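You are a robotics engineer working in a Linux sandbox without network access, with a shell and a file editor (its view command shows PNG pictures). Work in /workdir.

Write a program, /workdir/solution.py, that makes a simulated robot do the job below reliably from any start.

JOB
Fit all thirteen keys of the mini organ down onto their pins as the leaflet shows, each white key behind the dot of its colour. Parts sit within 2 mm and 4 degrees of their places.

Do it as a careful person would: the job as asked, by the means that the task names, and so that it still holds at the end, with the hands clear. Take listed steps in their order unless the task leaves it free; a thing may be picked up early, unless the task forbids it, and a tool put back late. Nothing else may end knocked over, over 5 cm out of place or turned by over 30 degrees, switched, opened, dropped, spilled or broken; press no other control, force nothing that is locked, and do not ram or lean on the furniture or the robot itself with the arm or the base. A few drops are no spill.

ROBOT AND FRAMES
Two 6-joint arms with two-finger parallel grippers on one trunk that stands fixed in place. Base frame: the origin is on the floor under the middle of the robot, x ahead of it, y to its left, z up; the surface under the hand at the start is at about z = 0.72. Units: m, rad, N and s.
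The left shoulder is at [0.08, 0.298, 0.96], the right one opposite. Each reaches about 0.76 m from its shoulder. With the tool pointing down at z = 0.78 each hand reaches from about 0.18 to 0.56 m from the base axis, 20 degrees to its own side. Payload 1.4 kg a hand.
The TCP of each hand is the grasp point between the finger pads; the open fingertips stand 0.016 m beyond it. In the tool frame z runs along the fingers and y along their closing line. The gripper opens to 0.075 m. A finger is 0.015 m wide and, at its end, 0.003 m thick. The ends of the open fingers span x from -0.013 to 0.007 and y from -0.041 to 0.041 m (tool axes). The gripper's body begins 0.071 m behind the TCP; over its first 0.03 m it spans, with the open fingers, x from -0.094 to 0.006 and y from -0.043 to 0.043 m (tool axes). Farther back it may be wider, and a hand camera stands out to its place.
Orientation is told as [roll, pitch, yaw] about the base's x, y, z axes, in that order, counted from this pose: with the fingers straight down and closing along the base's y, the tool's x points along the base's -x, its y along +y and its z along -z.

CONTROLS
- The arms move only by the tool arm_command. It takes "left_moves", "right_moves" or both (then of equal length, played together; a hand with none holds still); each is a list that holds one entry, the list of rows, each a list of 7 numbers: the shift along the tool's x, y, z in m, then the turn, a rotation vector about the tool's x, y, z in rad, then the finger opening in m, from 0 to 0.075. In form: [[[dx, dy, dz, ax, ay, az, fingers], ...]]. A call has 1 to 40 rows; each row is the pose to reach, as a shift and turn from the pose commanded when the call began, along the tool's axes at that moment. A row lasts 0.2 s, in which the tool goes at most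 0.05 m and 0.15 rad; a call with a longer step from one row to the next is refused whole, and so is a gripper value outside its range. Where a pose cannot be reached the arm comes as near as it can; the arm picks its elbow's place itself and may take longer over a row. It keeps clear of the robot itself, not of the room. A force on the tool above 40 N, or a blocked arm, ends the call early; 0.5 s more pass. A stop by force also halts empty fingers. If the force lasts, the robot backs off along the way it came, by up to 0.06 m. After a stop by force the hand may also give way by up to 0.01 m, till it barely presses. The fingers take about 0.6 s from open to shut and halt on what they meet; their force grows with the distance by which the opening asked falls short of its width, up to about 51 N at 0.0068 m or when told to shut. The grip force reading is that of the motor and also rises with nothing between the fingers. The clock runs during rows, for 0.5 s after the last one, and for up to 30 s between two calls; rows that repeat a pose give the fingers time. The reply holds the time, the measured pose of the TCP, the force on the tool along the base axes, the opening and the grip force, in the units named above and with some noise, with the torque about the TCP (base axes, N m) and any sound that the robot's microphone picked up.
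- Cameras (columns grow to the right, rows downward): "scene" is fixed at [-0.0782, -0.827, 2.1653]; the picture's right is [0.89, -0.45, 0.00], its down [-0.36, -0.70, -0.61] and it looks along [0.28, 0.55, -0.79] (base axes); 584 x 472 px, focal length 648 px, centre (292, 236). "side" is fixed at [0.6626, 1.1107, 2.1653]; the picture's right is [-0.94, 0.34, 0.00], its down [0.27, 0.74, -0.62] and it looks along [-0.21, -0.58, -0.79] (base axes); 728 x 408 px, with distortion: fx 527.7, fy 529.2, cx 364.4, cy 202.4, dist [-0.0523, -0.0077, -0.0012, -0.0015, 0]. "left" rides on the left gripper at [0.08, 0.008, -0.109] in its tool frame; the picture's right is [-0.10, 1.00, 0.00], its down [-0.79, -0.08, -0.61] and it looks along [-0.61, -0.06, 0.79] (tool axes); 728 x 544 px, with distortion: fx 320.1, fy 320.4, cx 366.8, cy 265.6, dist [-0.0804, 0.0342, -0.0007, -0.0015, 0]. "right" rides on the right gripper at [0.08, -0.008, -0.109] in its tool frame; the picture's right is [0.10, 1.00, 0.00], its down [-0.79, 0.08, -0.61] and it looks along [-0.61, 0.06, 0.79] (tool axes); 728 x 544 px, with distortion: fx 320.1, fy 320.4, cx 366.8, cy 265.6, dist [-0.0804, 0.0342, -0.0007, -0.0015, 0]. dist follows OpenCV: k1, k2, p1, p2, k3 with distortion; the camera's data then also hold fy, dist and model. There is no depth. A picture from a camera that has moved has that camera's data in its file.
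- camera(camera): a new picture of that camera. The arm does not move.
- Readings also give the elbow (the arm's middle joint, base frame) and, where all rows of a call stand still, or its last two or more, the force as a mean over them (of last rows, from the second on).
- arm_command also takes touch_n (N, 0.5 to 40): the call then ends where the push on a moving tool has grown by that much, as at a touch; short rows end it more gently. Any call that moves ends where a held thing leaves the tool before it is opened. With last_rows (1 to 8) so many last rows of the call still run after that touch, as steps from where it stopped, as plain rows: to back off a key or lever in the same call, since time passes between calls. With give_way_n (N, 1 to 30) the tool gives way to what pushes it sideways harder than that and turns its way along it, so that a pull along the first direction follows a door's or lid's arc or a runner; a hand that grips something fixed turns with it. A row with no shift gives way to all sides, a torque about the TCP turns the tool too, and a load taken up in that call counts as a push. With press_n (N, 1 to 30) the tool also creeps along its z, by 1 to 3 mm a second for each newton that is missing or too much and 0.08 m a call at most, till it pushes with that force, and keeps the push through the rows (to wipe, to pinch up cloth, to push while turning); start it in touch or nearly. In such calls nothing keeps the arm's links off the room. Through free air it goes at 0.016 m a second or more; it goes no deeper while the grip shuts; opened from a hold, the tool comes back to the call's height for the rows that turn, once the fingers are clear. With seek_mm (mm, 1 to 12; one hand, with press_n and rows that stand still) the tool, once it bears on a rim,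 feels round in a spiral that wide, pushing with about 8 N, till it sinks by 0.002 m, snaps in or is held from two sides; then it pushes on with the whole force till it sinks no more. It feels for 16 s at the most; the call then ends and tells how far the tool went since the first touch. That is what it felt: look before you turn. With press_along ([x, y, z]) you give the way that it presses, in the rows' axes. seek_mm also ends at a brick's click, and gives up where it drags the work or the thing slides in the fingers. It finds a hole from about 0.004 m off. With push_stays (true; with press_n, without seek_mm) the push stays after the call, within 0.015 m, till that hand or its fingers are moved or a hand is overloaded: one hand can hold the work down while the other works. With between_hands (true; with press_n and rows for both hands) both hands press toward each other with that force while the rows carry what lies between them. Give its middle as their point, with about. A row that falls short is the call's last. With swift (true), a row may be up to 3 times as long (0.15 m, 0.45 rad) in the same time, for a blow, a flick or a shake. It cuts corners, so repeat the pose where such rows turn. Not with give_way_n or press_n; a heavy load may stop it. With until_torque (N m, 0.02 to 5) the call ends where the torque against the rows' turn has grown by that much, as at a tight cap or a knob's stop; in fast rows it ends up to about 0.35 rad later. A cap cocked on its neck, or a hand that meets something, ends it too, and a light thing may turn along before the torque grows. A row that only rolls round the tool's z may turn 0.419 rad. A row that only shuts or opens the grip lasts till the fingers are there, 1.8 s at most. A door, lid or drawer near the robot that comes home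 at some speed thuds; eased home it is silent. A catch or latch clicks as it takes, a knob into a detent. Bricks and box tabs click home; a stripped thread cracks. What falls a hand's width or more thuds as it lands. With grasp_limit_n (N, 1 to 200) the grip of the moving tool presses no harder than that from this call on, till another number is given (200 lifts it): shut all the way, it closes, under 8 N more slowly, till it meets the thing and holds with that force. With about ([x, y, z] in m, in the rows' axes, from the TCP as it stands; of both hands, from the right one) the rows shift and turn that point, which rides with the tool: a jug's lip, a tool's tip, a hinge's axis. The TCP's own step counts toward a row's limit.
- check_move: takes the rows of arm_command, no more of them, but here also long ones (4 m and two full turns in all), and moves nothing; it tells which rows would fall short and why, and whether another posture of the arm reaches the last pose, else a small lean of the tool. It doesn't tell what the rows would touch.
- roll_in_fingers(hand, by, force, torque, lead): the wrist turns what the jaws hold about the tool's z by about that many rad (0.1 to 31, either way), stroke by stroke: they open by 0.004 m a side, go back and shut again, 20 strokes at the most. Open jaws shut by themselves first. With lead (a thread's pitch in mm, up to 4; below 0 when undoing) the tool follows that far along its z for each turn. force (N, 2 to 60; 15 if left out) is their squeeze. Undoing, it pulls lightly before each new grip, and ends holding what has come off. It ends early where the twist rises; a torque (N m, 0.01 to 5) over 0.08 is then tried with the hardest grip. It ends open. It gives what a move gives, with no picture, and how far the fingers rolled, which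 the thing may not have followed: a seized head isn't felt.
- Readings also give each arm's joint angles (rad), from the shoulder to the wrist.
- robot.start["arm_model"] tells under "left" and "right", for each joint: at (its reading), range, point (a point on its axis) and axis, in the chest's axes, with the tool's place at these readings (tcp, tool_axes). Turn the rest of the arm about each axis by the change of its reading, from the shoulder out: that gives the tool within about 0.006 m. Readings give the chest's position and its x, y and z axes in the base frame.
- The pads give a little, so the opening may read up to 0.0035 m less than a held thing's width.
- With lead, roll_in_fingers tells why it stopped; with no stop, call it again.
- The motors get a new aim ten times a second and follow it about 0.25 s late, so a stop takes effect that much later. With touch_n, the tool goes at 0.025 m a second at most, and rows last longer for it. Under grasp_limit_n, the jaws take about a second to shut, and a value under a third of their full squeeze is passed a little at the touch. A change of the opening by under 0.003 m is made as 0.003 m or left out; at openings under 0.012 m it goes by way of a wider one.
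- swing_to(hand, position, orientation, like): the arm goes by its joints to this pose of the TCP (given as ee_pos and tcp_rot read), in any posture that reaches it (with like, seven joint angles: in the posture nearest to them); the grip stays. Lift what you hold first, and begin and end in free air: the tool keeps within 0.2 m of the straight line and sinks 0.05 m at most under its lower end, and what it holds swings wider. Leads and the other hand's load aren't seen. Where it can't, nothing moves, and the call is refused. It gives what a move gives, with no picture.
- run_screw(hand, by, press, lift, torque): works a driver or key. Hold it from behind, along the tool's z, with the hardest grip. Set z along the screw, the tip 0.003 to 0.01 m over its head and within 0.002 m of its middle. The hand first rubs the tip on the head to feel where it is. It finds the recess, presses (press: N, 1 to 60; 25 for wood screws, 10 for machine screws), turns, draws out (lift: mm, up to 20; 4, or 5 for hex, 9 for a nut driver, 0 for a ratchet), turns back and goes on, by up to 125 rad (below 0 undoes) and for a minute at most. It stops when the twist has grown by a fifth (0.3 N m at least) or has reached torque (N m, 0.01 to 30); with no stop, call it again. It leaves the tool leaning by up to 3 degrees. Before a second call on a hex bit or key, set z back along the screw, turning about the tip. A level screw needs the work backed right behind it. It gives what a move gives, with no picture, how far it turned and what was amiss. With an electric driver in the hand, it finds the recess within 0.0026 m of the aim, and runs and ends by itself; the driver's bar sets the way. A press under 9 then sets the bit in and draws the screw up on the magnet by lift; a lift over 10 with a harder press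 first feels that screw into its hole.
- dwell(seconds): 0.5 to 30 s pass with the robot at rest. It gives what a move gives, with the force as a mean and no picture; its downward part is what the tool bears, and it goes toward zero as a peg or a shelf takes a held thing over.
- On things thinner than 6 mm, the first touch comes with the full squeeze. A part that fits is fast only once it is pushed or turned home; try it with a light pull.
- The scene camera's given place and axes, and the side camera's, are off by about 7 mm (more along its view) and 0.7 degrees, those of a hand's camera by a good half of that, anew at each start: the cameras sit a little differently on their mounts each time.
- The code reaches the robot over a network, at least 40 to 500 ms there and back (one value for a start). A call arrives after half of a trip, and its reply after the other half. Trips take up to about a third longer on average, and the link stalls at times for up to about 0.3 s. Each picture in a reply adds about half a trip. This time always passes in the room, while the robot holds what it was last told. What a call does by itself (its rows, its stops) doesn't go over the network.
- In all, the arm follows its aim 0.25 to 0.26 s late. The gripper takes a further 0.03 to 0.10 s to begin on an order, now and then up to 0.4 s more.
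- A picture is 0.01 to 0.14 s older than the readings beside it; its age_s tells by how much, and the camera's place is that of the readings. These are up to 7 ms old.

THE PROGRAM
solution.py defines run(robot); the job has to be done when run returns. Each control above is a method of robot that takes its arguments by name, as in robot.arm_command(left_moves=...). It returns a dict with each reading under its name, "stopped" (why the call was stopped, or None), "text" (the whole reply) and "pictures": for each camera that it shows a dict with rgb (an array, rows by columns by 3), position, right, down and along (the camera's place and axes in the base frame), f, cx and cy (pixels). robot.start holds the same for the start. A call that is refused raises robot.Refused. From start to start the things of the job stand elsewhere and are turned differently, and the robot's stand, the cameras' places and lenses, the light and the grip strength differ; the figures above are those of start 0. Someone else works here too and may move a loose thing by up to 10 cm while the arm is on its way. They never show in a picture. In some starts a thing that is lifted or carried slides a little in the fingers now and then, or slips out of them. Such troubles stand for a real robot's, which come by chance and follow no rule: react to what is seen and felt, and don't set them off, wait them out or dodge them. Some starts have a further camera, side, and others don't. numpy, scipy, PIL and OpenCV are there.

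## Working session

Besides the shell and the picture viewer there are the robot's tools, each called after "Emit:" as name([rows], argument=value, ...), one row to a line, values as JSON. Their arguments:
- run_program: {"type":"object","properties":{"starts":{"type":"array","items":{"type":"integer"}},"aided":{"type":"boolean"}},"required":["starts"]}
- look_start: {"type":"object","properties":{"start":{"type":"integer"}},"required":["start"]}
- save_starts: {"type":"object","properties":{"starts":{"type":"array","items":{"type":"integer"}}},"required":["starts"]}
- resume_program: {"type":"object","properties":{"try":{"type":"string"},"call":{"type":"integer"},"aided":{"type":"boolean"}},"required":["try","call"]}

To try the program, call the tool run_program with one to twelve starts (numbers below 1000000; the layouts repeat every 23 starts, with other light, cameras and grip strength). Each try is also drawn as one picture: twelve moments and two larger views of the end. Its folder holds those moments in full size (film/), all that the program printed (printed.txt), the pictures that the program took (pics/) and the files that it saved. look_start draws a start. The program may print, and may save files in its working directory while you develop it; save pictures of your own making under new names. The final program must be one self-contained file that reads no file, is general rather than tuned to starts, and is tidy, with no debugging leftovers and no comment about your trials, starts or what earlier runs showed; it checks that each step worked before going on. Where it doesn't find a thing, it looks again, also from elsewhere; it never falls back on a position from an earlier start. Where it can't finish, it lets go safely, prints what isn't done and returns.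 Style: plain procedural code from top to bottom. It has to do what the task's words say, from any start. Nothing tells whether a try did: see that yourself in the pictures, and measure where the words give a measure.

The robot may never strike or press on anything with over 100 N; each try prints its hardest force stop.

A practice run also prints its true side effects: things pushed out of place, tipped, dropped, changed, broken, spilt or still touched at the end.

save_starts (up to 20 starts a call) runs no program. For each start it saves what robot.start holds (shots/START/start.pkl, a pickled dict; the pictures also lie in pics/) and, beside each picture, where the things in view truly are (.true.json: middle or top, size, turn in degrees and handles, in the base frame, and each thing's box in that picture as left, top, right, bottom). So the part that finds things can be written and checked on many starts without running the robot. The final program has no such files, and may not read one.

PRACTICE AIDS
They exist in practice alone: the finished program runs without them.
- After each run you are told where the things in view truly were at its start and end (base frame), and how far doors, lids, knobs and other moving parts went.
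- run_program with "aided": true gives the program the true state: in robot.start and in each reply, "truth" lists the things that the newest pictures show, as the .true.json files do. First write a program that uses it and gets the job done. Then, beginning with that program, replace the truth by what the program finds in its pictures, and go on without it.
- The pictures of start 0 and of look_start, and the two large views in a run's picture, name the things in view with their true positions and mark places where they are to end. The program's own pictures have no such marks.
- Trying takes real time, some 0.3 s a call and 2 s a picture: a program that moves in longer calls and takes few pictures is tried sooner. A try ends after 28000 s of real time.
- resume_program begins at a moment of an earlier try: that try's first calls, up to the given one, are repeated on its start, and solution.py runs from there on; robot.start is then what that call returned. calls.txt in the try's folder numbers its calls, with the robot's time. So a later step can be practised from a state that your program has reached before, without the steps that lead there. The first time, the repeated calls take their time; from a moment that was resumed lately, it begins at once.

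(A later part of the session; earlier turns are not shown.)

```bash
cd /workdir && cat src/g_work.py
```

```text
# ---------------------------------------------------------------- handling keys

CARRY_HEIGHT = 0.08
SLID = spread(2.5, 0.4, 1.2, 0.8, 2, 0.4)
NUDGED = spread(0.8, 0.3, 0.8, 0.3, 1.2, 0.3)
# Aims beside a key's seat, tried in turn. The first is a little forward, since the back panel is close.
AIMS = np.array([(-1.5, 0), (-2.5, 0), (-0.5, 0), (-1.5, -1), (-1.5, 1), (-3.5, 0)]) * MM


def settle(hand, goal, tolerance, tries=7):
    """Repeat a move until the readings show that the arm is there, to so many mm along the goal's axes."""
    for attempt in range(tries):
        move(hand, goal, step=3 * MM)
        miss = turn([0, 0, -tool_angles(goal)[2]]) @ (tip_pose(hand)[:3, 3] - goal[:3, 3])
        if np.all(np.abs(miss) < np.array(tolerance) * MM * 1.1 ** attempt):
            return


def is_holding(hand):
    return hand['key'] is not None and hand['gap'] > 6 * MM


def resight(scene, hand, key, leeway):
    """Make sure that the key still lies where it was seen, and measure its pose from here."""
    view = look(hand)
    result = search(view, key['edges'], key['pose'], leeway, solids_but(scene, key))
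    if key['sharp']:
        found = result['support'] > (0.42 if looks_black(view, result['pose']) else 0.52)
    else:
        misfits = dot_misfits(view, result['pose'])
        log('dot', key['index'], misfits)
        found = result['support'] > 0.7 and not misfits[key['index']] > 0.15 + 2 * misfits.min()
    log('resight', key['name'], found, '%.2f %d' % (result['support'], result['count']), mmdeg(inverse(key['pose']) @ result['pose']))
    if not found or result['count'] < 25:
        lose_sight(key, key['pose'][:3, 3])
        raise Trouble(f'the {key["name"]} is not where it was')
    key['pose'] = result['pose']


def watch_held(hand, view, edges, leeway, tries):
    """How the key sits in the fingers, as the picture shows it."""
    tip = view['pose'] @ hand['tip']
    expected = tip @ inverse(hand['grip'])
    result = search(view, edges, expected, leeway, tries=tries)
    log('held', '%.2f %d' % (result['support'], result['count']), mmdeg(inverse(expected) @ result['pose']))
    return inverse(result['pose']) @ tip


def watch_frame(scene, view):
    """Measure where the frame is as this camera sees it, along with the keys that are in it."""
    frame, seated = scene['frame'], [key for key in scene['keys'] if key['seated']]
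    edges = np.vstack([frame['edges']] + [placed_edges(key['edges_in_frame'], key['seat']) for key in seated])
    result = search(view, edges, frame['pose'], spread(2, 2.5, 1.5, 0.3, 0.3, 0.4), solids_but(scene, frame), tries=2)
    log('frame', '%.2f %d' % (result['support'], result['count']), mmdeg(inverse(frame['pose']) @ result['pose']))
    if result['support'] < 0.5:
        raise Trouble('the key frame is not where it was')
    frame['pose'] = result['pose']
    for key in seated:
        key['pose'] = frame['pose'] @ key['seat']


def peering(hand, goal):
    """The pose, leaning inward as far as it takes for the camera to see past the shelf."""
    roll, pitch, yaw = tool_angles(goal)
    for lean in np.arange(pitch, 0.5, 0.05):
        leaning = tool_pose(goal[:3, 3], lean, yaw, roll)
        q = joints_for(hand, leaning)
        if q is None:
            break
        goal = leaning
        if mapped(chain_pose(hand, q)[0], hand['mount'][:3, 3])[0] > SHELF_FRONT + 14 * MM:
            break
    return goal


def pick(scene, hand, key, grip):
    """Look at the key from ever nearer, take it and lift it."""
    width, depth = np.ptp(sides_at(key, grip[0, 3])), key['grip_depth']

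    def over(height):
        return within_reach(hand, shift(z=height) @ key['pose'] @ grip)

    travel(hand, peering(hand, over(0.05)), opening=width + (10 if key['sharp'] else 14) * MM)
    resight(scene, hand, key, spread(5, 5, 2, 0.4, 0.4, 4))
    move(hand, peering(hand, over(depth + 12 * MM)), step=0.01)
    resight(scene, hand, key, spread(2, 2, 1, 0.2, 0.2, 1.5))
    settle(hand, over(depth + 3 * MM), (3, 1.8, 3))
    settle(hand, over(0), (3, 2.5, 1.2))
    taken = inverse(key['pose']) @ tip_pose(hand)
    log('at grip', mmdeg(taken @ inverse(grip)))
    if taken[2, 3] > grip[2, 3] + 2.5 * MM:
        raise Trouble(f'the fingers do not get down beside the {key["name"]}')
    set_fingers(hand, 0.0)
    log('shut', rd(hand))
    if not -3.5 * MM < hand['gap'] - width < 2 * MM:
        set_fingers(hand, width + 12 * MM)
        lose_sight(key, key['pose'][:3, 3])
        raise Trouble(f'the fingers missed the {key["name"]}')
    hand['key'], hand['grip'] = key, shift(taken[0, 3] - grip[0, 3], 0, taken[2, 3] - grip[2, 3]) @ grip
    raise_to(hand, CARRY_HEIGHT)


def let_go(hand, room):
    key, hand['key'] = hand['key'], None
    key['pose'] = tip_pose(hand) @ inverse(hand['grip'])
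    set_fingers(hand, hand['gap'] + room)


def lay_down(hand, spot):
    key = hand['key']
    travel(hand, shift(z=0.04) @ spot @ hand['grip'], CARRY_HEIGHT)
    hand['grip'] = watch_held(hand, look(hand), key['edges'], SLID, tries=4)
    move(hand, shift(z=8 * MM) @ spot @ hand['grip'], step=8 * MM)
    move(hand, shift(z=-4 * MM) @ spot @ hand['grip'], step=2 * MM, touching=True)
    let_go(hand, 11 * MM)
    log('laid', mmdeg(inverse(spot) @ key['pose']))
    key['pose'] = levelled(key['pose'])
    raise_to(hand, 0.06)


def lower_onto_pins(scene, hand):
    """Lower the held key by small steps, steering by the camera, until both pins are well inside it."""
    key, frame = hand['key'], scene['frame']
    # A sharp is first held over the fronts of the white keys, against which it shows well.
    forward = (22 - 30 * tool_angles(hand['grip'])[1]) * MM if key['sharp'] else 0
    travel(hand, frame['pose'] @ shift(-forward, 0, 40 * MM) @ key['seat'] @ hand['grip'], CARRY_HEIGHT)
    view = look(hand)
    grip = hand['grip'] = watch_held(hand, view, key['edges_in_frame'], SLID, tries=4)
    aims, asked, stalls = list(AIMS), 40 * MM, 0
    for _ in range(36):
        if not is_holding(hand):
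            raise Trouble(f'the {key["name"]} slipped out')
        key['pose'] = view['pose'] @ hand['tip'] @ inverse(grip)
        watch_frame(scene, view)
        offset = inverse(frame['pose'] @ key['seat']) @ key['pose']
        holes = mapped(offset, key['pins']) - key['pins']
        height, aside = holes[:, 2].max(), np.abs(holes[:, :2] - aims[0]).max()
        log('    key at', mmdeg(offset), 'asked %.1f' % (asked * 1e3), rd(hand), tru(key))
        stalls = stalls + 1 if asked < 24 * MM and height > asked + 3.5 * MM else 0
        if height < 10 * MM or (stalls > 1 and height < 13 * MM):
            return
        blocked = stalls > 1 or (stalls == 1 and height > 14 * MM and aside > 2 * MM)
        if blocked:
            aims.pop(0)
            if not aims:
                break
        if blocked or height > 30 * MM or (height > 22.5 * MM and aside > 1.4 * MM):
            heights = [max(height, 26 * MM), 26 * MM]
        else:
            heights = [height + 0.5 * MM, height - 7 * MM]
        asked = heights[-1]
        aim = aims[0] if height > 13 * MM else holes[:, :2].mean(0)
        goals = [within_reach(hand, frame['pose'] @ shift(*aim, z) @ key['seat'] @ grip) for z in heights]
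        move(hand, *goals, step=(4 if height > 30 * MM else 1.7) * MM, touching=asked < 24 * MM or blocked)
        view = look(hand)
        if not key['sharp']:
            grip = watch_held(hand, view, key['edges'], NUDGED, tries=1)
    raise Trouble(f'the {key["name"]} does not go onto its pins')


def pressing_pose(hand, frame, key):
    """Where the fingertips touch a seated key, in the frame: as near to the middle of its pins as they reach."""
    for x in key['pins'][:, 0].mean() - np.arange(0, 0.05, 0.01):
        for lean in LEANS[LEANS > 0.09]:
            touch = key['seat'] @ tool_pose([x, sides_at(key, x).mean(), key['height']], -lean)
            if all(strain(hand, shift(z=z) @ frame['pose'] @ touch) < 0.2 for z in (-0.012, 0.018)):
                return touch
    return key['seat'] @ tool_pose([*hand['grip'][:2, 3], key['height']], tool_angles(hand['grip'])[1])


def press_home(scene, hand, key):
    """Press on the key with the shut fingers; where they come to rest tells whether it is down."""
    frame = scene['frame']
    touch = pressing_pose(hand, frame, key)
    move(hand, within_reach(hand, shift(z=key['grip_depth'] + 8 * MM) @ tip_pose(hand)), step=6 * MM)
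    set_fingers(hand, 0.0)
    move(hand, within_reach(hand, shift(z=20 * MM) @ frame['pose'] @ touch), step=0.015)
    settle(hand, within_reach(hand, shift(z=7 * MM) @ frame['pose'] @ touch), (4, 2, 4), tries=3)
    for push in (6 * MM, 12 * MM, 20 * MM):
        move(hand, within_reach(hand, shift(z=-push) @ frame['pose'] @ touch), step=2 * MM, touching=True)
        key['pose'] = frame['pose'] @ key['seat']
        watch_frame(scene, look(hand))
        rest = (inverse(frame['pose']) @ tip_pose(hand))[:3, 3] - touch[:3, 3]
        log('pressed', rest * 1e3, rd(hand))
        if rest[2] < 1.3 * MM:
            break
    raise_to(hand, 0.075)
    if not -2.5 * MM < rest[2] < 1.3 * MM:
        raise Trouble(f'the {key["name"]} is not down on its pins')
    key['seated'] = True


def put_aside(scene, hand):
    """Lay the held key on the nearest bare spot that this grip can reach."""
    key = hand['key']
    spots, costs = free_spots(scene, key)
    costs += rough_cost(hand, spots, spots, hand['grip'][0, 0] > 0)
    for spot in spots[np.argsort(costs)[:3000:5]]:
        if all(reachable(hand, shift(z=height) @ spot @ hand['grip']) for height in (0, 0.04)):
            return lay_down(hand, spot)
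    raise Trouble(f'there is no room to lay down the {key["name"]}')


def recover(scene, hand):
    """After a failed step, get the hand up and empty."""
    look(hand)
    if hand['key'] is not None and not is_holding(hand):
        lose_sight(hand['key'], tip_pose(hand)[:3, 3])
        hand['key'] = None
    raise_to(hand, CARRY_HEIGHT)
    look(hand)
    if hand['key'] is not None:
        put_aside(scene, hand)


def fit_key(scene, key):
    """Bring one key to its seat, going back as far as it takes whenever a step fails."""
    for _ in range(6):
        if key['pose'] is None:
            find_key(scene, key)
        hand, grip, spot = plan_move(scene, key)
        log('=====', key['name'], hand['name'], 'pitch %.2f x %d' % (tool_angles(grip)[1], grip[0, 3] * 1e3), 'back' * int(grip[0, 0] > 0), '' if spot is None else ('->', spot[:2, 3], int(yaw_of(spot) / DEG)))
        try:
            pick(scene, hand, key, grip)
            if spot is not None:
                lay_down(hand, spot)
                continue
            lower_onto_pins(scene, hand)
            let_go(hand, 6.5 * MM)
            press_home(scene, hand, key)
            return
        except Trouble as trouble:
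            log('TROUBLE', trouble)
            recover(scene, hand)
    raise Trouble(f'the {key["name"]} is not in its place')
```

```bash
cd /workdir && cat src/b_shapes.py src/f_plan.py src/z_run.py devhook.py mk.sh lg.sh
```

```text
# ---------------------------------------------------------------- shapes, in mm

DOTS = [('red', (220, 55, 45)), ('orange', (255, 120, 40)), ('yellow', (250, 215, 45)), ('green', (65, 190, 55)),
        ('blue', (50, 90, 235)), ('purple', (145, 60, 200)), ('pink', (250, 120, 175)), ('black', (45, 45, 42))]
RAIL_COLOUR = (90, 60, 45)
KEY_PITCH = 23.5
SHARP_PLACES = [73.1, 44.4, 2.6, -23.5, -49.6]
SLOT = 14.5
FELT_TOP = 16.0
PIN_TOP = 31.0

# How much more log red, green and blue there is inside an edge than outside. ANY is any change.
WHITE = (0, 0.3, 0.7)
DARK = (-0.7, -0.3, 0)
GREY = (-1, 0.5, 0.5)
FELT = (1, -1, 0)
BOARD = (-0.6, 1.5, -0.6)
ANY = (0, 0, 0)
UP = (0, 0, 1)


def edge(a, b, out, face, colour, count, trim=1.5):
    """Points along a straight edge: place, tangent, way out, normal of the face and colour step."""
    a, b = np.array(a, float), np.array(b, float)
    length = np.linalg.norm(b - a)
    along = (b - a) / length
    points = a + np.linspace(trim, length - trim, count)[:, None] * along
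    return np.c_[points * MM, np.tile(np.r_[along, out, face, colour], (count, 1))]


def ring(centre, radius, colour, count):
    a = np.arange(count) * 2 * np.pi / count
    out = np.c_[np.cos(a), np.sin(a), 0 * a]
    return np.c_[(centre + radius * out) * MM, np.cross(UP, out), out, np.tile(np.r_[UP, colour], (count, 1))]


def box(x0, x1, y0, y1, z1):
    return np.array([[x0, y0, 0], [x1, y1, z1]]) * MM


def white_key(index):
    y = (3.5 - index) * KEY_PITCH
    end, neck, half, top = 67.5, -19.5, 11.25, 21.0
    left = min([half] + [s - SLOT / 2 - y for s in SHARP_PLACES if s > y])
    right = max([-half] + [s + SLOT / 2 - y for s in SHARP_PLACES if s < y])
    edges = [ring([-51.4, 0, top], 7.75, ANY, 16),
             edge((-end, half, top), (-end, -half, top), (-1, 0, 0), UP, WHITE, 4),
             edge((-end, half, 0), (-end, -half, 0), (0, 0, -1), (-1, 0, 0), WHITE, 6),
             edge((end, left, top), (end, right, top), (1, 0, 0), UP, WHITE, 6)]
    for s, tail in ((1, left), (-1, right)):
        edges += [edge((-end, s * half, top), (neck, s * half, top), (0, s, 0), UP, WHITE, 14),
                  edge((neck, tail, top), (end, tail, top), (0, s, 0), UP, WHITE, 24)]
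        if abs(tail) < half:
            edges.append(edge((neck, tail, top), (neck, s * half, top), (1, 0, 0), UP, WHITE, 3, trim=1))
    return dict(name=DOTS[index][0] + '-dot key', sharp=False, edges=np.vstack(edges), edges_in_frame=np.vstack(edges),
                boxes=[box(-end, neck, -half, half, top), box(neck, end, right, left, top)],
                length=2 * end * MM, height=top * MM, grips=np.array([-11, -45]) * MM, grip_depth=7 * MM,
                pins=np.array([[-45.5, 0, 0], [55.5, 0, 0]]) * MM, seat=shift(-16.2 * MM, y * MM, FELT_TOP * MM),
                index=index, pose=None, score=0.0, last_place=None, seated=False)


def sharp_key():
    end, half, body, brow, crown, top = 42.5, 6.25, 21.1, -36.6, 5.25, 32.2
    slope = (-1, 0, 0.55)
    edges = [edge((end, crown, top), (end, -crown, top), (1, 0, 0), UP, ANY, 5),
             edge((brow, crown, top), (brow, -crown, top), (-1, 0, 0), UP, ANY, 5),
             edge((-end, half, body), (-end, -half, body), (-1, 0, -1), slope, ANY, 5)]
    for s in (1, -1):
        edges += [edge((brow, s * crown, top), (end, s * crown, top), (0, s, 0), UP, GREY, 22),
                  edge((brow, s * crown, top), (-end, s * half, body), (0, s, 0), slope, ANY, 4),
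                  edge((-end, s * half, 0), (end, s * half, 0), (0, 0, -1), (0, s, 0), DARK, 16),
                  edge((s * end, half, 0), (s * end, -half, 0), (0, 0, -1), (s, 0, 0), DARK, 4),
                  edge((end, s * half, 0), (end, s * half, body), (1, 0, 0), (0, s, 0), DARK, 6),
                  edge((end, s * crown, top), (end, s * half, body), (1, 0, 0), (0, s, 0.1), DARK, 3),
                  edge((-end, s * half, 0), (-end, s * half, body), (-1, 0, 0), (0, s, 0), DARK, 6)]
    # Among the white keys it is a dark outline.
    outline = [edge((-end, half, 0), (-end, -half, 0), (0, 0, -1), (-1, 0, 0), DARK, 12), *edges[:3]]
    for s in (1, -1):
        outline += [edge((-end, s * half, body), (end, s * half, body), (0, s, 0), UP, DARK, 24),
                    edge((-end, s * half, 0), (-end, s * half, body), (0, s, 0), (-1, 0, 0), DARK, 8)]
    return dict(name='sharp key', sharp=True, edges=np.vstack(edges), edges_in_frame=np.vstack(outline),
                boxes=[box(-end, end, -half, half, body), box(brow, end, -crown, crown, top)],
                length=2 * end * MM, height=top * MM, grips=np.array([-4, -28]) * MM, grip_depth=12 * MM,
                pins=np.array([[-22.5, 0, 0], [30.5, 0, 0]]) * MM, seat=None,
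                pose=None, score=0.0, last_place=None, seated=False)


def key_frame():
    board, rail, wall = 12.4, 22.4, 94.4

    def across(x, z, out, colour):
        return edge((x, -88, z), (x, 88, z), (out, 0, 0), UP, colour, 30)

    edges = [across(x, FELT_TOP, 1, FELT) for x in (-49.8, -3.7)]
    edges += [across(x, board, -1, (0.4, -1.0, 0)) for x in (-74.1, -24.2, 27.8)]
    edges += [across(49.5, FELT_TOP, 1, (1, -0.3, -0.3)), across(-86.4, rail, 1, (0.3, -1.0, 0))]
    for index, (_, colour) in enumerate(DOTS):
        step = np.log(colour) - np.log(RAIL_COLOUR)
        step -= 0.6 * step.mean()
        edges.append(ring([-94.5, (3.5 - index) * KEY_PITCH, rail], 6.5, step / np.linalg.norm(step), 12))
    for s in (1, -1):
        edges += [edge((a, s * wall, board), (b, s * wall, board), (0, s, 0), (0, -s, 0), BOARD, 6)
                  for a, b in ((-43, -25), (5, 27))]
        edges += [edge((a, s * wall, FELT_TOP), (b, s * wall, FELT_TOP), (0, s, 0), (0, -s, 0), FELT, 6)
                  for a, b in ((-74, -50), (-24, -4))]
    return dict(name='key frame', edges=np.vstack(edges), pose=None,
                boxes=[box(-103, 103, 95, 109, 33), box(-103, 103, -109, -95, 33),
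                       box(-102, -87, -95, 95, rail), box(53, 103, -95, 95, 32)])


# ---------------------------------------------------------------- choosing a hand, a grip and a place

PAD_WIDTH = 14 * MM
# A hand gains reach by leaning outward and by taking the key nearer to its end; it keeps off the
# shelf by leaning inward. All of that is awkward, as is a straight elbow. The measure is rad of lean.
LEANS = np.arange(-0.4, 0.71, 0.05)
END_GRIP_COST = 0.1
STRAIN_COST = 0.6
EASY_ENOUGH = 0.6


def sides_at(key, x):
    """Where the right and the left side of a key are, at this place along it."""
    return next(corners[:, 1] for corners in key['boxes'] if x <= corners[1, 0])


def grips_for(key, backwards):
    """Poses of the fingertips, in the key's frame, that hold it by the top of its sides; easiest first."""
    grips = []
    for lean in LEANS:
        for x, extra in zip(key['grips'], (0, END_GRIP_COST) if lean > 0.1 else (0,)):
            x = -x if backwards else x
            depth = key['grip_depth'] - PAD_WIDTH * np.sin(max(-lean, 0))
            place = [x, sides_at(key, x).mean(), key['height'] - depth]
            grips.append((abs(lean) + extra, tool_pose(place, -lean, np.pi * backwards)))
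    return sorted(grips, key=lambda grip: grip[0])


def easiest_grip(hand, key, poses, backwards=False):
    """How awkward it is at best for the hand to hold the key at, and over, all these poses, and that grip."""
    best = np.inf, None
    for cost, grip in grips_for(key, backwards):
        worst = 0
        for goal in (shift(z=height) @ T @ grip for height in (0, 0.05) for T in poses):
            if cost + worst < best[0]:
                worst = max(worst, STRAIN_COST * strain(hand, goal))
        if cost + worst < best[0]:
            best = cost + worst, grip
    return best


def rough_cost(hand, these, those, backwards=False):
    """An estimate of that for many pairs of poses, from the least and the most lean that each allows."""
    least, most = -np.inf, np.inf
    for poses in (these, those):
        arm, heading = poses[..., :2, 3] - hand['pivots'][0][:2], poses[..., :2, 0] * (-1 if backwards else 1)
        distance = np.linalg.norm(arm, axis=-1)
        facing = (heading * arm).sum(-1) / distance
        outward = np.minimum((distance - 0.46) / (0.25 * np.maximum(facing, 0.01)), 5)
        least = np.maximum(least, np.where((facing > -0.25) & (distance > 0.17), outward, 5))
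        most = np.minimum(most, np.interp(poses[..., 0, 3] - 0.09 * heading[..., 0], [0.18, 0.2, 0.25], [-0.2, 0, 0.9]))
    return np.maximum(np.maximum(least, -most), 0) + 3 * np.maximum(least - most, 0)


def mark_vacated(scene, key):
    near = distances(scene['cells'][..., :2], spine(key, key['pose'])) < 22 * MM
    scene['votes'][near & np.isfinite(scene['votes'])] = 2


def free_spots(scene, key):
    """Poses on bare desk at which the key can be laid, and how awkward it would be to go on from each."""
    cells, frame = scene['cells'], scene['frame']
    free = scene['votes'] > 0
    for place, corners in solids_but(scene, key) + [(frame['pose'], box(-110, 110, -112, 112, 0))]:
        inside = mapped(inverse(place), cells)[..., :2]
        free &= ~np.all((inside > corners[0, :2] - CELL / 2) & (inside < corners[1, :2] + CELL / 2), axis=2)
    room = cv2.distanceTransform(np.pad(free, 1).astype(np.uint8), cv2.DIST_L2, 5)[1:-1, 1:-1] * CELL
    spots = desk_poses(cells[::3, 0, 0], cells[0, ::3, 1], np.arange(0, 360, 12) * DEG)
    index = np.clip(((spine(key, spots, 12) - cells[0, 0, :2]) / CELL).round().astype(int), 0, np.array(room.shape) - 1)
    room = room[index[..., 0], index[..., 1]].min(1)
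    spots, room = spots[room > 21 * MM], room[room > 21 * MM]
    seat = frame['pose'] @ key['seat']
    onward = np.min([rough_cost(hand, spots, seat) for hand in scene['hands']], axis=0)
    way = np.linalg.norm(spots[:, :3, 3] - key['pose'][:3, 3], axis=1)
    return spots, onward + 12 * np.maximum(36 * MM - room, 0) + 0.3 * way


def plan_move(scene, key):
    """The hand and the grip for a key, and a spot to lay it at first if it had better not go straight to its seat."""
    hands, seat = scene['hands'], scene['frame']['pose'] @ key['seat']
    mark_vacated(scene, key)
    direct = [easiest_grip(hand, key, [key['pose'], seat]) for hand in hands]
    easier = int(direct[1][0] < direct[0][0])
    cost, grip = direct[easier]
    if cost > EASY_ENOUGH:
        spots, onward = free_spots(scene, key)
        ways = [(hand, backwards) for hand in hands for backwards in (False, True)
                if easiest_grip(hand, key, [key['pose']], backwards)[0] < cost - 0.1]
        costs = np.array([onward + 0.5 * rough_cost(hand, spots, key['pose'], backwards) for hand, backwards in ways])
        for _ in range(40):
            if costs.min(initial=np.inf) >= cost + 0.4:
                break
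            way, index = np.unravel_index(costs.argmin(), costs.shape)
            (hand, backwards), spot = ways[way], spots[index]
            there, first_grip = easiest_grip(hand, key, [key['pose'], spot], backwards)
            if there < cost - 0.1 and any(easiest_grip(other, key, [spot, seat])[0] < cost - 0.1 for other in hands):
                return hand, first_grip, spot
            costs[way, np.abs((spots - spot)[:, :2] @ np.diag([0.1, 0, 0, 1])).max((1, 2)) < 0.025] = np.inf
    if grip is None:
        raise Trouble(f'no hand can take the {key["name"]} to its seat')
    return hands[easier], grip, None


def make_scene(robot):
    left, right = make_hand(robot, 'left'), make_hand(robot, 'right')
    left['partner'], right['partner'] = right, left
    keys = [white_key(index) for index in range(len(DOTS))] + [sharp_key() for _ in SHARP_PLACES]
    return dict(hands=[left, right], frame=key_frame(), keys=keys)


def prepare(scene):
    for hand in scene['hands']:
        calibrate(hand, scene['frame'])
    survey(scene)


def fit_all(scene):
    keys = scene['keys']
    for key in loose(keys[:len(DOTS)]):
        fit_key(scene, key)
    for place in SHARP_PLACES[5 - len(loose(keys)):]:
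        key = max(loose(keys[len(DOTS):]), key=lambda key: -np.inf if key['pose'] is None else key['pose'][1, 3])
        key['seat'] = shift(8.5 * MM, place * MM, FELT_TOP * MM)
        fit_key(scene, key)


def run(robot):
    scene = make_scene(robot)
    try:
        prepare(scene)
        fit_all(scene)
    except Trouble as trouble:
        print('Not done:', trouble)
    for hand in scene['hands']:
        park(hand)


# ======== development hooks
import pickle,sys,time,traceback,glob,json,os
np.set_printoptions(precision=2,suppress=True,linewidth=200)
LOG=open('log.txt','w',buffering=1);DEV=dict(n=0,t0=time.time(),truth=None,calls=0,scene=None)
def log(*a): print('[%d]'%DEV['calls'],*a,file=LOG)
def mmdeg(T): return untwist(T)/[MM,MM,MM,DEG,DEG,DEG]
def strip(scene):
    ks=scene['keys'];ix=lambda k:None if k is None else [i for i,x in enumerate(ks) if x is k][0]
    return dict(hands=[{**{k:a for k,a in h.items() if k not in('robot','partner')},'key':ix(h['key'])} for h in scene['hands']],frame=scene['frame']['pose'],
        keys=[{k:a for k,a in t.items() if k in('pose','seat','score','last_place','seated')} for t in ks])
_look=look
def look(hand):
    v=_look(hand)
    pickle.dump(dict(name=hand['name'],scene=strip(DEV['scene']),truth=DEV['truth']),open('v%04d.pkl'%DEV['calls'],'wb'))
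    return v
KNOWN={}
def monitor():
    held=[h['key']['name'] for h in DEV['scene']['hands'] if h['key'] is not None]
    for t in DEV['truth'] or []:
        if 'size' not in t or not ('key' in t['name']): continue
        x=np.r_[t['centre'],t['yaw']/1000,t.get('tilt',0)/1000];L=KNOWN.setdefault(t['name'],[])
        if not any(np.abs(x-y).max()<.0035 for y in L):
            if L and not(t['name'] in held and x[2]>.74 and x[4]<.006) and not(t['name']=='sharp key' and DEV['calls']<75) and not(x[4]<.002 and x[2]>.744 and abs(x[3]+.09)<.002): log('SEEN',t['name'],t['centre'],t['yaw'],'tilt',t.get('tilt'),'prev',(L[-1]*1000).round())
            L.append(x)
class Spy:
    def __init__(s,r): s.r=r;s.start=r.start;s.Refused=r.Refused
    def camera(s,camera):
        o=s.r.camera(camera=camera);DEV['truth']=o.get('truth');DEV['calls']+=1;monitor();return o
    def __getattr__(s,k):
        def f(**kw):
            DEV['calls']+=1;o=getattr(s.r,k)(**kw);DEV['last']=o
            odd=[k for k in o if not k.startswith(('left_','right_','chest')) and 'allow a turn' not in k and k not in('clock','text','stopped','pictures','truth','arm_model')]
            if odd: log('ODD',{k:str(o[k])[:200] for k in odd})
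            if o.get('stopped'): log('STOP',o['stopped'])
            return o
        return f
def rd(h):
    L=DEV['last'];n=h['name'];return 'F %s gap %.1f'%(L[n+'_contact_force'],h['gap']*1e3)
def tru(key):
    th=DEV['truth']
    if not th: return ''
    th=[t for t in (th['things'] if isinstance(th,dict) else th) if 'size' in t]
    f=[t for t in th if t['name']=='key frame'];k=[t for t in th if t['name']==key['name']]
    if f: DEV['tf']=f[0]
    if 'tf' not in DEV or not k: return ''
    tp=lambda t,dz:pose(turn([0,0,np.radians(t['yaw']+90)]),np.array(t['centre'])-[0,0,dz])
    F=tp(DEV['tf'],DEV['tf']['centre'][2]-DESK);mine=inverse(DEV['scene']['frame']['pose'])@key['pose']
    K=min((inverse(F)@tp(t,key['height']/2) for t in k),key=lambda K:np.linalg.norm(K[:3,3]-mine[:3,3]))
    return 'ERR '+str(np.r_[(mine[:3,3]-K[:3,3])*1e3,(yaw_of(mine)-yaw_of(K))/DEG].round(1))
_make_scene=make_scene
def make_scene(robot):
    DEV['scene']=_make_scene(robot);return DEV['scene']
_ns=note_sight
def note_sight(hand,frame,sights,view,result):
    log('cal',hand['name'],'%.2f %d'%(result['support'],result['count']),mmdeg(inverse(frame['pose'])@result['pose']));_ns(hand,frame,sights,view,result)
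_fit_key=fit_key
def fit_key(scene,key):
    h=[h for h in scene['hands'] if not h['parked']] or scene['hands']
    if 'CHECKPOINTS' in globals(): send(h[0],[[0.0]*6+[float(h[0]['opening'])]])
    pickle.dump({**strip(scene),'cells':scene['cells'],'votes':scene['votes']},open('state%04d.pkl'%DEV['calls'],'wb'));log('STATE',key['name'],'%.0fs'%(time.time()-DEV['t0']))
    _fit_key(scene,key)
def restore(robot,d,n):
    st=pickle.load(open('/workdir/runs/%s/state%04d.pkl'%(d,n),'rb'));DEV['calls']=n
    keys=[white_key(i) for i in range(8)]+[sharp_key() for _ in range(5)]
    for k,x in zip(keys,st['keys']): k.update({a:b for a,b in x.items() if a!='seat' or k['sharp']})
    hs=st['hands'];hs[0]['partner']=hs[1];hs[1]['partner']=hs[0]
    for h in hs: h['robot']=robot;note_reading(h,robot.start)
    frame=key_frame();frame['pose']=st['frame']
    DEV['scene']=dict(hands=hs,frame=frame,keys=keys,cells=st['cells'],votes=st['votes']);return DEV['scene']
_run=run
def run(robot):
    global make_scene,prepare
    robot=Spy(robot)
    if 'RESUME' in globals():
        make_scene=lambda r:restore(r,*RESUME);prepare=lambda s:None
    try: _run(robot)
    except Exception: log(traceback.format_exc());raise
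    log('END',sum(k['seated'] for k in DEV['scene']['keys']),'seated','%.0fs'%(time.time()-DEV['t0']))
#!/bin/bash
# ./mk.sh [rundir call]  -> dev build, optionally resuming from a saved state
cd /workdir; cat src/[a-z]_*.py devhook.py > solution.py
[ -n "$1" ] && echo "RESUME=('$1',$2)" >> solution.py
python3 -m pyflakes solution.py 2>/dev/null | grep -v -e redefinition -e 'imported but' ; python3 -c "import ast;ast.parse(open('solution.py').read())"
#!/bin/bash
# ./lg.sh runno [start] : troubles only, capped
for d in /workdir/runs/$(printf %03d $1)_start${2:-*}; do echo "## $(basename $d)"
grep -e TROUBLE -e ODD -e STOP -e SEEN -e END -e Error -e 'resight.*False' -e NOTE $d/log.txt | grep -v -E 'SEEN.*0\.7(46|52)\] -(89|90|91)\.0 tilt 0' | sed -e 's/-dot key//' -e 's/  */ /g' | cut -c1-130 | head -${3:-14}
done
```

```bash
cd /workdir && cat src/c_vision.py src/d_calib.py
```

```text
# ---------------------------------------------------------------- fitting shapes to pictures

FINGER_HULLS = [np.array(hull) * MM for hull in (
    [(1, -0.5, 1), (1, 4, 1), (-14, -0.5, 1), (2, -0.5, -25), (2, 6.5, -25), (-28, -0.5, -25)],
    [(2, -0.5, -25), (2, 6.5, -25), (-28, -0.5, -25), (3, -0.5, -85), (3, 23, -70), (3, 26, -85), (-60, -0.5, -75)])]
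GRIPPER_BODY = np.array([(x, y, z) for x in (5, -40) for y in (-52, 52) for z in (-80, -110)]) * MM


def look(hand):
    """A new picture from the hand's camera."""
    picture = hand['robot'].camera(camera=hand['name'])['pictures'][hand['name']]
    note_tool_pose(hand, given_camera_pose(picture) @ inverse(hand['mount']), hand['motors'])
    return make_view(hand, picture)


def make_view(hand, picture):
    view = dict(q=hand['q'], pose=camera_pose(hand, hand['q'], hand['error']),
                image=cv2.GaussianBlur(picture['rgb'].astype(np.float32), (0, 0), 0.7),
                lens=np.array([[picture['f'], 0, picture['cx'] - 0.5],
                               [0, picture.get('fy', picture['f']), picture['cy'] - 0.5], [0, 0, 1]]),
                distortion=np.array(picture.get('dist', [0] * 5), float))
    clear = cv2.copyMakeBorder(past_shelf(hand, view)[5:-5, 5:-5], 5, 5, 5, 5, cv2.BORDER_CONSTANT)
    fingers = [(hull + [0, hand['gap'] / 2, 0]) * [1, s, 1] for hull in FINGER_HULLS for s in (1, -1)]
    for part in fingers + [GRIPPER_BODY]:
        corners = project(view, mapped(hand['tip'], part)).astype(np.int32)
        cv2.fillConvexPoly(clear, cv2.convexHull(corners), 0)
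    view['clear'] = clear
    return view


def past_shelf(hand, view):
    """Mask of the pixels that look past the robot's own shelf."""
    height, width = view['image'].shape[:2]
    grid = np.stack(np.meshgrid(np.arange(4, width, 8), np.arange(4, height, 8)), -1)
    camera = chain_pose(hand, hand['q'])[0] @ hand['mount']
    ahead, _, up = camera[:3, :3] @ rays(view, grid).T
    over = camera[2, 3] - SHELF_TOP
    hidden = (over > 0) & (up < 0) & (ahead * over < -up * (SHELF_FRONT + 7 * MM - camera[0, 3]))
    return cv2.resize(np.uint8(~hidden).reshape(grid.shape[:2]), (width, height), interpolation=cv2.INTER_NEAREST)


def project(view, points):
    """Pixels of points given in the camera's frame."""
    depth = np.maximum(points[..., 2], 1e-3)
    x, y = np.clip(points[..., 0] / depth, -3, 3), np.clip(points[..., 1] / depth, -3, 3)
    k1, k2, p1, p2, k3 = map(float, view['distortion'])
    (fx, _, cx), (_, fy, cy) = view['lens'][:2].tolist()
    r = np.minimum(x * x + y * y, 3.0)
    scale = 1 + r * (k1 + r * (k2 + r * k3))
    return np.stack([fx * (x * scale + 2 * p1 * x * y + p2 * (r + 2 * x * x)) + cx,
                     fy * (y * scale + p1 * (r + 2 * y * y) + 2 * p2 * x * y) + cy], -1)


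def rays(view, pixels):
    flat = cv2.undistortPoints(np.array(pixels, float).reshape(-1, 1, 2), view['lens'], view['distortion'])
    out = np.c_[flat[:, 0], np.ones(len(flat))]
    return out / np.linalg.norm(out, axis=1)[:, None]


def sample(image, pixels):
    """Image values at pixels, which come as rows by columns by 2; zero outside the picture."""
    return cv2.remap(image, pixels.astype(np.float32), None, cv2.INTER_LINEAR)


def in_picture(view, points):
    """Which points, given in the camera's frame, the picture shows free of the gripper."""
    u, v = np.clip(project(view, points).round(), 0, np.array(view['clear'].shape[::-1]) - 1).astype(int).T
    return (points[:, 2] > 0.02) & (view['clear'][v, u] > 0)


def placed_edges(edges, T):
    directions = edges[:, 3:12].reshape(-1, 3) @ T[:3, :3].T
    return np.c_[mapped(T, edges[:, :3]), directions.reshape(-1, 9), edges[:, 12:]]


def visible(view, edges, T, solids):
    """Which edge points face the camera and are hidden neither by the gripper nor by a solid."""
    local = placed_edges(edges, inverse(view['pose']) @ T)
    points = local[:, :3]
    distance = np.linalg.norm(points, axis=1)
    seen = in_picture(view, points) & ((local[:, 9:12] * points).sum(1) < -0.05 * distance)
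    for place, corners in solids:
        to_solid = inverse(place) @ view['pose']
        ray = points @ to_solid[:3, :3].T + 1e-9
        a, b = (corners - to_solid[:3, 3])[:, None] / ray
        enter, leave = np.minimum(a, b).max(1), np.maximum(a, b).min(1)
        seen &= ~((enter < leave) & (leave > 0) & (enter < 1 - 3 * MM / distance))
    return seen


def colour_step(step, colours):
    """Size of a step in log colour, of the kind that each edge expects."""
    return np.where(np.any(colours, axis=-1), (step * colours).sum(-1), 0.6 * np.linalg.norm(step, axis=-1))


def find_edges(view, pixels, normals, colours, reach):
    """The picture's edge near each model point: its offset in pixels, its strength and its glare."""
    k = np.arange(-reach - 3, reach + 4)
    line = pixels[:, None] + k[:, None] * normals[:, None]
    aside = 1.2 * normals[:, None, ::-1] * [1, -1]
    profile = sum(sample(view['image'], line + s * aside) for s in (-1, 0, 1)) / 3
    logs = np.log(profile + 6)
    step = colour_step(logs[:, :-2] - logs[:, 2:], colours[:, None])
    inner = step[:, 2:-2]
    merit = np.sqrt(np.maximum(inner, 0)) * (inner >= step[:, 1:-3]) * (inner >= step[:, 3:-1])
    merit *= np.exp(-0.5 * (k[3:-3] / reach) ** 2)
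    best, rows = merit.argmax(1) + 3, np.arange(len(pixels))
    window = profile[rows[:, None], best[:, None] + np.arange(-3, 4)]
    rise = window[:, 1] - window[:, 5]
    slope = np.maximum(((window[:, :-1] - window[:, 1:]) * rise[:, None]).sum(2), 0) ** 2
    offset = k[best] + slope @ (np.arange(6) - 2.5) / (slope.sum(1) + 1e-9)
    glare = ((window[:, 0] / 255) ** 4 - (window[:, 6] / 255) ** 4).mean(1)
    return offset, np.where(merit.max(1) > 0, step[rows, best - 1], 0), glare


def fit(view, edges, expected, leeway, solids=(), start=None, reaches=(5, 3, 2, 2)):
    """Pose that best lays the edges on the picture, with a pull toward the expected pose.

    Also tells what share of the visible edge points found an edge, how many those are, and how
    firmly the picture fixes the pose."""
    T = expected if start is None else start
    for reach in reaches:
        used = edges[visible(view, edges, T, solids)]
        if len(used) < 12:
            return dict(pose=T, support=0.0, count=0, firmness=np.zeros((6, 6)))
        to_camera = inverse(view['pose']) @ T
        pixels = project(view, mapped(to_camera, used[:, :3]))
        flow = np.stack([project(view, mapped(to_camera, used[:, :3] + d)) - pixels for d in np.eye(3) * 1e-6], 2) / 1e-6
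        normals = np.einsum('nij,nj->ni', flow, used[:, 3:6])[:, ::-1] * [1, -1]
        normals *= np.sign(np.einsum('ni,nij,nj->n', normals, flow, used[:, 6:9]))[:, None]
        normals /= np.linalg.norm(normals, axis=1)[:, None] + 1e-12
        offset, strength, glare = find_edges(view, pixels, normals, used[:, 12:], reach)
        gain = np.einsum('ni,nij->nj', normals, flow)
        # The seventh unknown is how far overexposed white bleeds over its edges.
        J = np.c_[gain, np.cross(used[:, :3], gain), glare]
        pull, drift = 1 / np.r_[leeway, 0.4] ** 2, np.r_[untwist(inverse(expected) @ T), -0.25]
        change = np.r_[np.zeros(6), 0.25]
        for _ in range(4):
            miss = offset - J @ change
            weight = 2 * np.minimum(strength / 0.3, 1) * (strength > 0.08) / (1 + (miss / (0.3 * reach)) ** 2) ** 2
            firmness = (J.T * weight) @ J
            change = np.linalg.solve(firmness + np.diag(pull), (J.T * weight) @ offset - pull * drift)
        T = T @ twist(change[:6])
    found = (np.abs(offset - J @ change) < 1) & (strength > 0.08)
    return dict(pose=T, support=found.mean(), count=int(found.sum()), firmness=firmness[:6, :6])


def rate(view, edges, poses, width):
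    """Rough score of many poses at once: the mean colour step across the edges, within this width."""
    poses = (inverse(view['pose']) @ poses).astype(np.float32)
    edges = edges.astype(np.float32)
    if 'logs' not in view:
        view['logs'] = np.dstack([np.log(cv2.GaussianBlur(view['image'], (0, 0), 0.8) + 6), view['clear']])
    scores = []
    for part in np.array_split(poses, len(poses) // 4000 + 1):
        back = part[:, :3, :3].transpose(0, 2, 1)
        points, out = edges[:, :3] @ back + part[:, None, :3, 3], edges[:, 6:9] @ back * np.float32(width)
        inside, outside = (sample(view['logs'], project(view, points + s * out)) for s in (-1, 1))
        seen = inside[..., 3] * outside[..., 3] * ((edges[:, 9:12] @ back * points).sum(2) < 0)
        step = np.clip(colour_step((inside - outside)[..., :3], edges[:, 12:]), -0.3, 0.5)
        scores.append((step * seen).sum(1) / np.maximum(seen.sum(1), 0.5 * len(edges)))
    return np.concatenate(scores)


def scattered(T, leeway, count):
    """Poses strewn about a pose, itself the first."""
    changes = RANDOM.normal(size=(count, 6)) * leeway
    changes[0] = 0
    poses = np.tile(np.eye(4), (count, 1, 1))
    poses[:, :3, :3], poses[:, :3, 3] = Rotation.from_rotvec(changes[:, 3:]).as_matrix(), changes[:, :3]
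    return T @ poses


def search(view, edges, expected, leeway, solids=(), tries=6):
    """Like fit, where the pose may be too far off for the nearest edges to be the right ones."""
    fits = [fit(view, edges, expected, leeway, solids)]
    used = edges[visible(view, edges, expected, solids)]
    if len(used) >= 12:
        used = used[::len(used) // 70 + 1]
        poses = scattered(expected, leeway, 800 * tries)
        for T in poses[np.argsort(-rate(view, used, poses, 4 * MM))[:tries]]:
            for share, width in ((0.4, 3 * MM), (0.15, 1.5 * MM)):
                poses = scattered(T, leeway * share, 500)
                T = poses[rate(view, used, poses, width).argmax()]
            fits.append(fit(view, edges, expected, leeway, solids, start=T, reaches=(8, 5, 3, 2, 2)))
    return max(fits, key=lambda result: result['count'] * result['support'])


# ---------------------------------------------------------------- calibration

ERROR_SIZE = np.r_[spread(30, 30, 5, 0.3, 0.3, 4), np.full(6, 2.5 * DEG), spread(5, 5, 5, 0.6, 0.6, 0.6)]
# Distance, pitch, yaw and roll of the looks at the frame, for the left hand.
CALIBRATION_LOOKS = [(0.20, 0.0, 0.0, 0.0), (0.11, 0.2, 0.0, 0.0), (0.12, -0.1, -0.8, 0.0), (0.22, -0.1, -0.5, -0.5),
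                     (0.12, -0.2, 0.6, -0.3), (0.12, -0.55, 0.0, 0.0), (0.18, -0.5, 0.3, -0.6), (0.09, 0.0, 0.0, 0.0)]


def viewpoint(hand, target, distance, pitch=0.0, yaw=0.0, roll=0.0):
    """A pose from which the fingers point at a place, leaning as much more as the reach calls for."""
    for lean in np.arange(pitch, -1.0, -0.1):
        goal = tool_pose(target, lean, yaw, roll) @ shift(z=-distance)
        if reachable(hand, goal):
            return goal
    return None


def fingertip_pixel(darker, guess):
    """End of the finger that points upward near a pixel."""
    u, v = int(guess[0]) - 40, int(guess[1]) - 40
    patch = darker[v:v + 100, u:u + 80]
    count, labels, stats, _ = cv2.connectedComponentsWithStats((patch > 0.45).astype(np.uint8))
    if count < 2:
        return None
    finger = 1 + stats[1:, cv2.CC_STAT_AREA].argmax()
    row = v + stats[finger, cv2.CC_STAT_TOP]
    column = u + int(np.nonzero(labels[row - v] == finger)[0].mean())
    end = darker[row - 3:row + 6, column - 9:column + 10]
    end = np.where(end > 0.15, end, 0)
    return column + end[3:7].sum(0) @ np.arange(-9, 10) / end[3:7].sum(), row + 5.5 - end.max(1).sum() / end.max()


def find_fingertips(hand):
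    """Place the fingertips in the camera's frame, by what opening them hides of a bright background."""
    nominal = hand['tip']
    for pitch, yaw in ((-1.1, 0.0), (-1.1, -0.4), (-1.1, 0.4), (-0.7, 0.0), (-1.4, 0.0)):
        travel(hand, tool_pose([0.42, hand['side'] * 0.25, 1.15], pitch, yaw), opening=0.0)
        set_fingers(hand, 0.0)
        shut = look(hand)['image'].mean(2)
        set_fingers(hand, 0.075)
        view = look(hand)
        darker = np.clip(1 - view['image'].mean(2) / np.maximum(shut, 1), 0, 1)
        half = nominal[:3, 1] * (hand['gap'] / 2 + 1.65 * MM)
        pixels = [fingertip_pixel(darker, project(view, nominal[:3, 3] + s * half)) for s in (1, -1)]
        if None in pixels:
            continue
        across = [np.eye(3) - np.outer(ray, ray) for ray in rays(view, pixels)]
        middle, miss = np.linalg.lstsq(np.vstack(across), np.r_[-across[0] @ half, across[1] @ half], rcond=None)[:2]
        if miss.sum() < (1.2 * MM) ** 2 and np.linalg.norm(middle - nominal[:3, 3]) < 16 * MM:
            hand['tip'] = pose(nominal[:3, :3], middle) @ shift(z=1.3 * MM)
            return
    raise Trouble(f'the {hand["name"]} camera does not show its fingertips')


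def desk_poses(xs, ys, yaws):
    x, y, yaw = (a.ravel() for a in np.meshgrid(xs, ys, yaws, indexing='ij'))
    poses = np.tile(np.eye(4), (len(x), 1, 1))
    poses[:, 0, 0] = poses[:, 1, 1] = np.cos(yaw)
    poses[:, 1, 0], poses[:, 0, 1] = np.sin(yaw), -np.sin(yaw)
    poses[:, 0, 3], poses[:, 1, 3], poses[:, 2, 3] = x, y, DESK
    return poses


def peaks(poses, scores, apart, count):
    """The best poses that lie at least so far apart."""
    chosen, scores = [], scores.copy()
    while len(chosen) < count and scores.max(initial=0) > 0:
        chosen.append(poses[scores.argmax()])
        scores[np.linalg.norm(poses[:, :3, 3] - chosen[-1][:3, 3], axis=1) < apart] = 0
    return chosen


def levelled(T):
    return on_desk(T[0, 3], T[1, 3], yaw_of(T))


def is_frame(result):
    return result['support'] > 0.6 and result['count'] > 140


def discover_frame(hand, frame):
    """Look over the desk until the frame shows; gives the view and the fit."""
    for x, y, pitch in ((0.36, 0.12, -0.2), (0.42, 0.0, -0.4), (0.28, 0.05, 0.0), (0.40, 0.28, -0.2)):
        travel(hand, tool_pose([x, hand['side'] * y, 0.95], pitch), opening=0.0)
        view = look(hand)
        poses = desk_poses(np.arange(0.3, 0.75, 0.006), np.arange(-0.3, 0.35, 0.012), np.arange(-32, 33, 8) * DEG)
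        starts = peaks(poses, rate(view, frame['edges'][::4], poses, 6 * MM), 0.03, 6)
        fits = [search(view, frame['edges'], T, spread(12, 18, 10, 3, 3, 3), tries=10) for T in starts]
        best = max(fits, key=lambda result: result['count'] * result['support'], default=None)
        if best and is_frame(best):
            return view, best
    raise Trouble(f'the {hand["name"]} camera does not find the key frame')


def note_sight(hand, frame, sights, view, result):
    """Add one sight of the frame and work out the arm's errors anew from all of them."""
    noise = np.linalg.inv(result['firmness'] + np.eye(6)) + np.diag(spread(0.6, 0.6, 0.6, 0.15, 0.15, 0.15) ** 2)
    sights.append((view['q'], inverse(result['pose']) @ view['pose'], np.linalg.cholesky(np.linalg.inv(noise)).T))

    def misfit(scaled):
        rows = [weight @ untwist(seen @ inverse(camera_pose(hand, q, scaled * ERROR_SIZE)) @ frame['pose'])
                for q, seen, weight in sights]
        return np.r_[np.ravel(rows), scaled]

    hand['error'] = least_squares(misfit, hand['error'] / ERROR_SIZE, loss='soft_l1', f_scale=2).x * ERROR_SIZE


def calibrate(hand, frame):
    """Look at the frame from several sides to learn how the arm's readings differ from the truth."""
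    find_fingertips(hand)
    view, result = discover_frame(hand, frame)
    first = frame['pose'] is None
    if first:
        frame['pose'] = levelled(result['pose'])
    sights = []
    note_sight(hand, frame, sights, view, result)
    for distance, pitch, yaw, roll in CALIBRATION_LOOKS:
        target = mapped(frame['pose'], [-0.03, 0, 0.02])
        goal = viewpoint(hand, target, distance, pitch, yaw * hand['side'], roll * hand['side'])
        if goal is None:
            continue
        travel(hand, goal, height=0.1)
        view = look(hand)
        result = search(view, frame['edges'], frame['pose'], spread(8, 8, 6, 2, 2, 2), tries=12)
        if is_frame(result):
            note_sight(hand, frame, sights, view, result)
    if len(sights) < 4:
        raise Trouble(f'the {hand["name"]} camera saw too little of the key frame')
    if first:
        centred = levelled(inverse(twist(hand['error'][:6])) @ frame['pose'])
        hand['error'][:6] = untwist(centred @ inverse(frame['pose']) @ twist(hand['error'][:6]))
        frame['pose'] = centred
```

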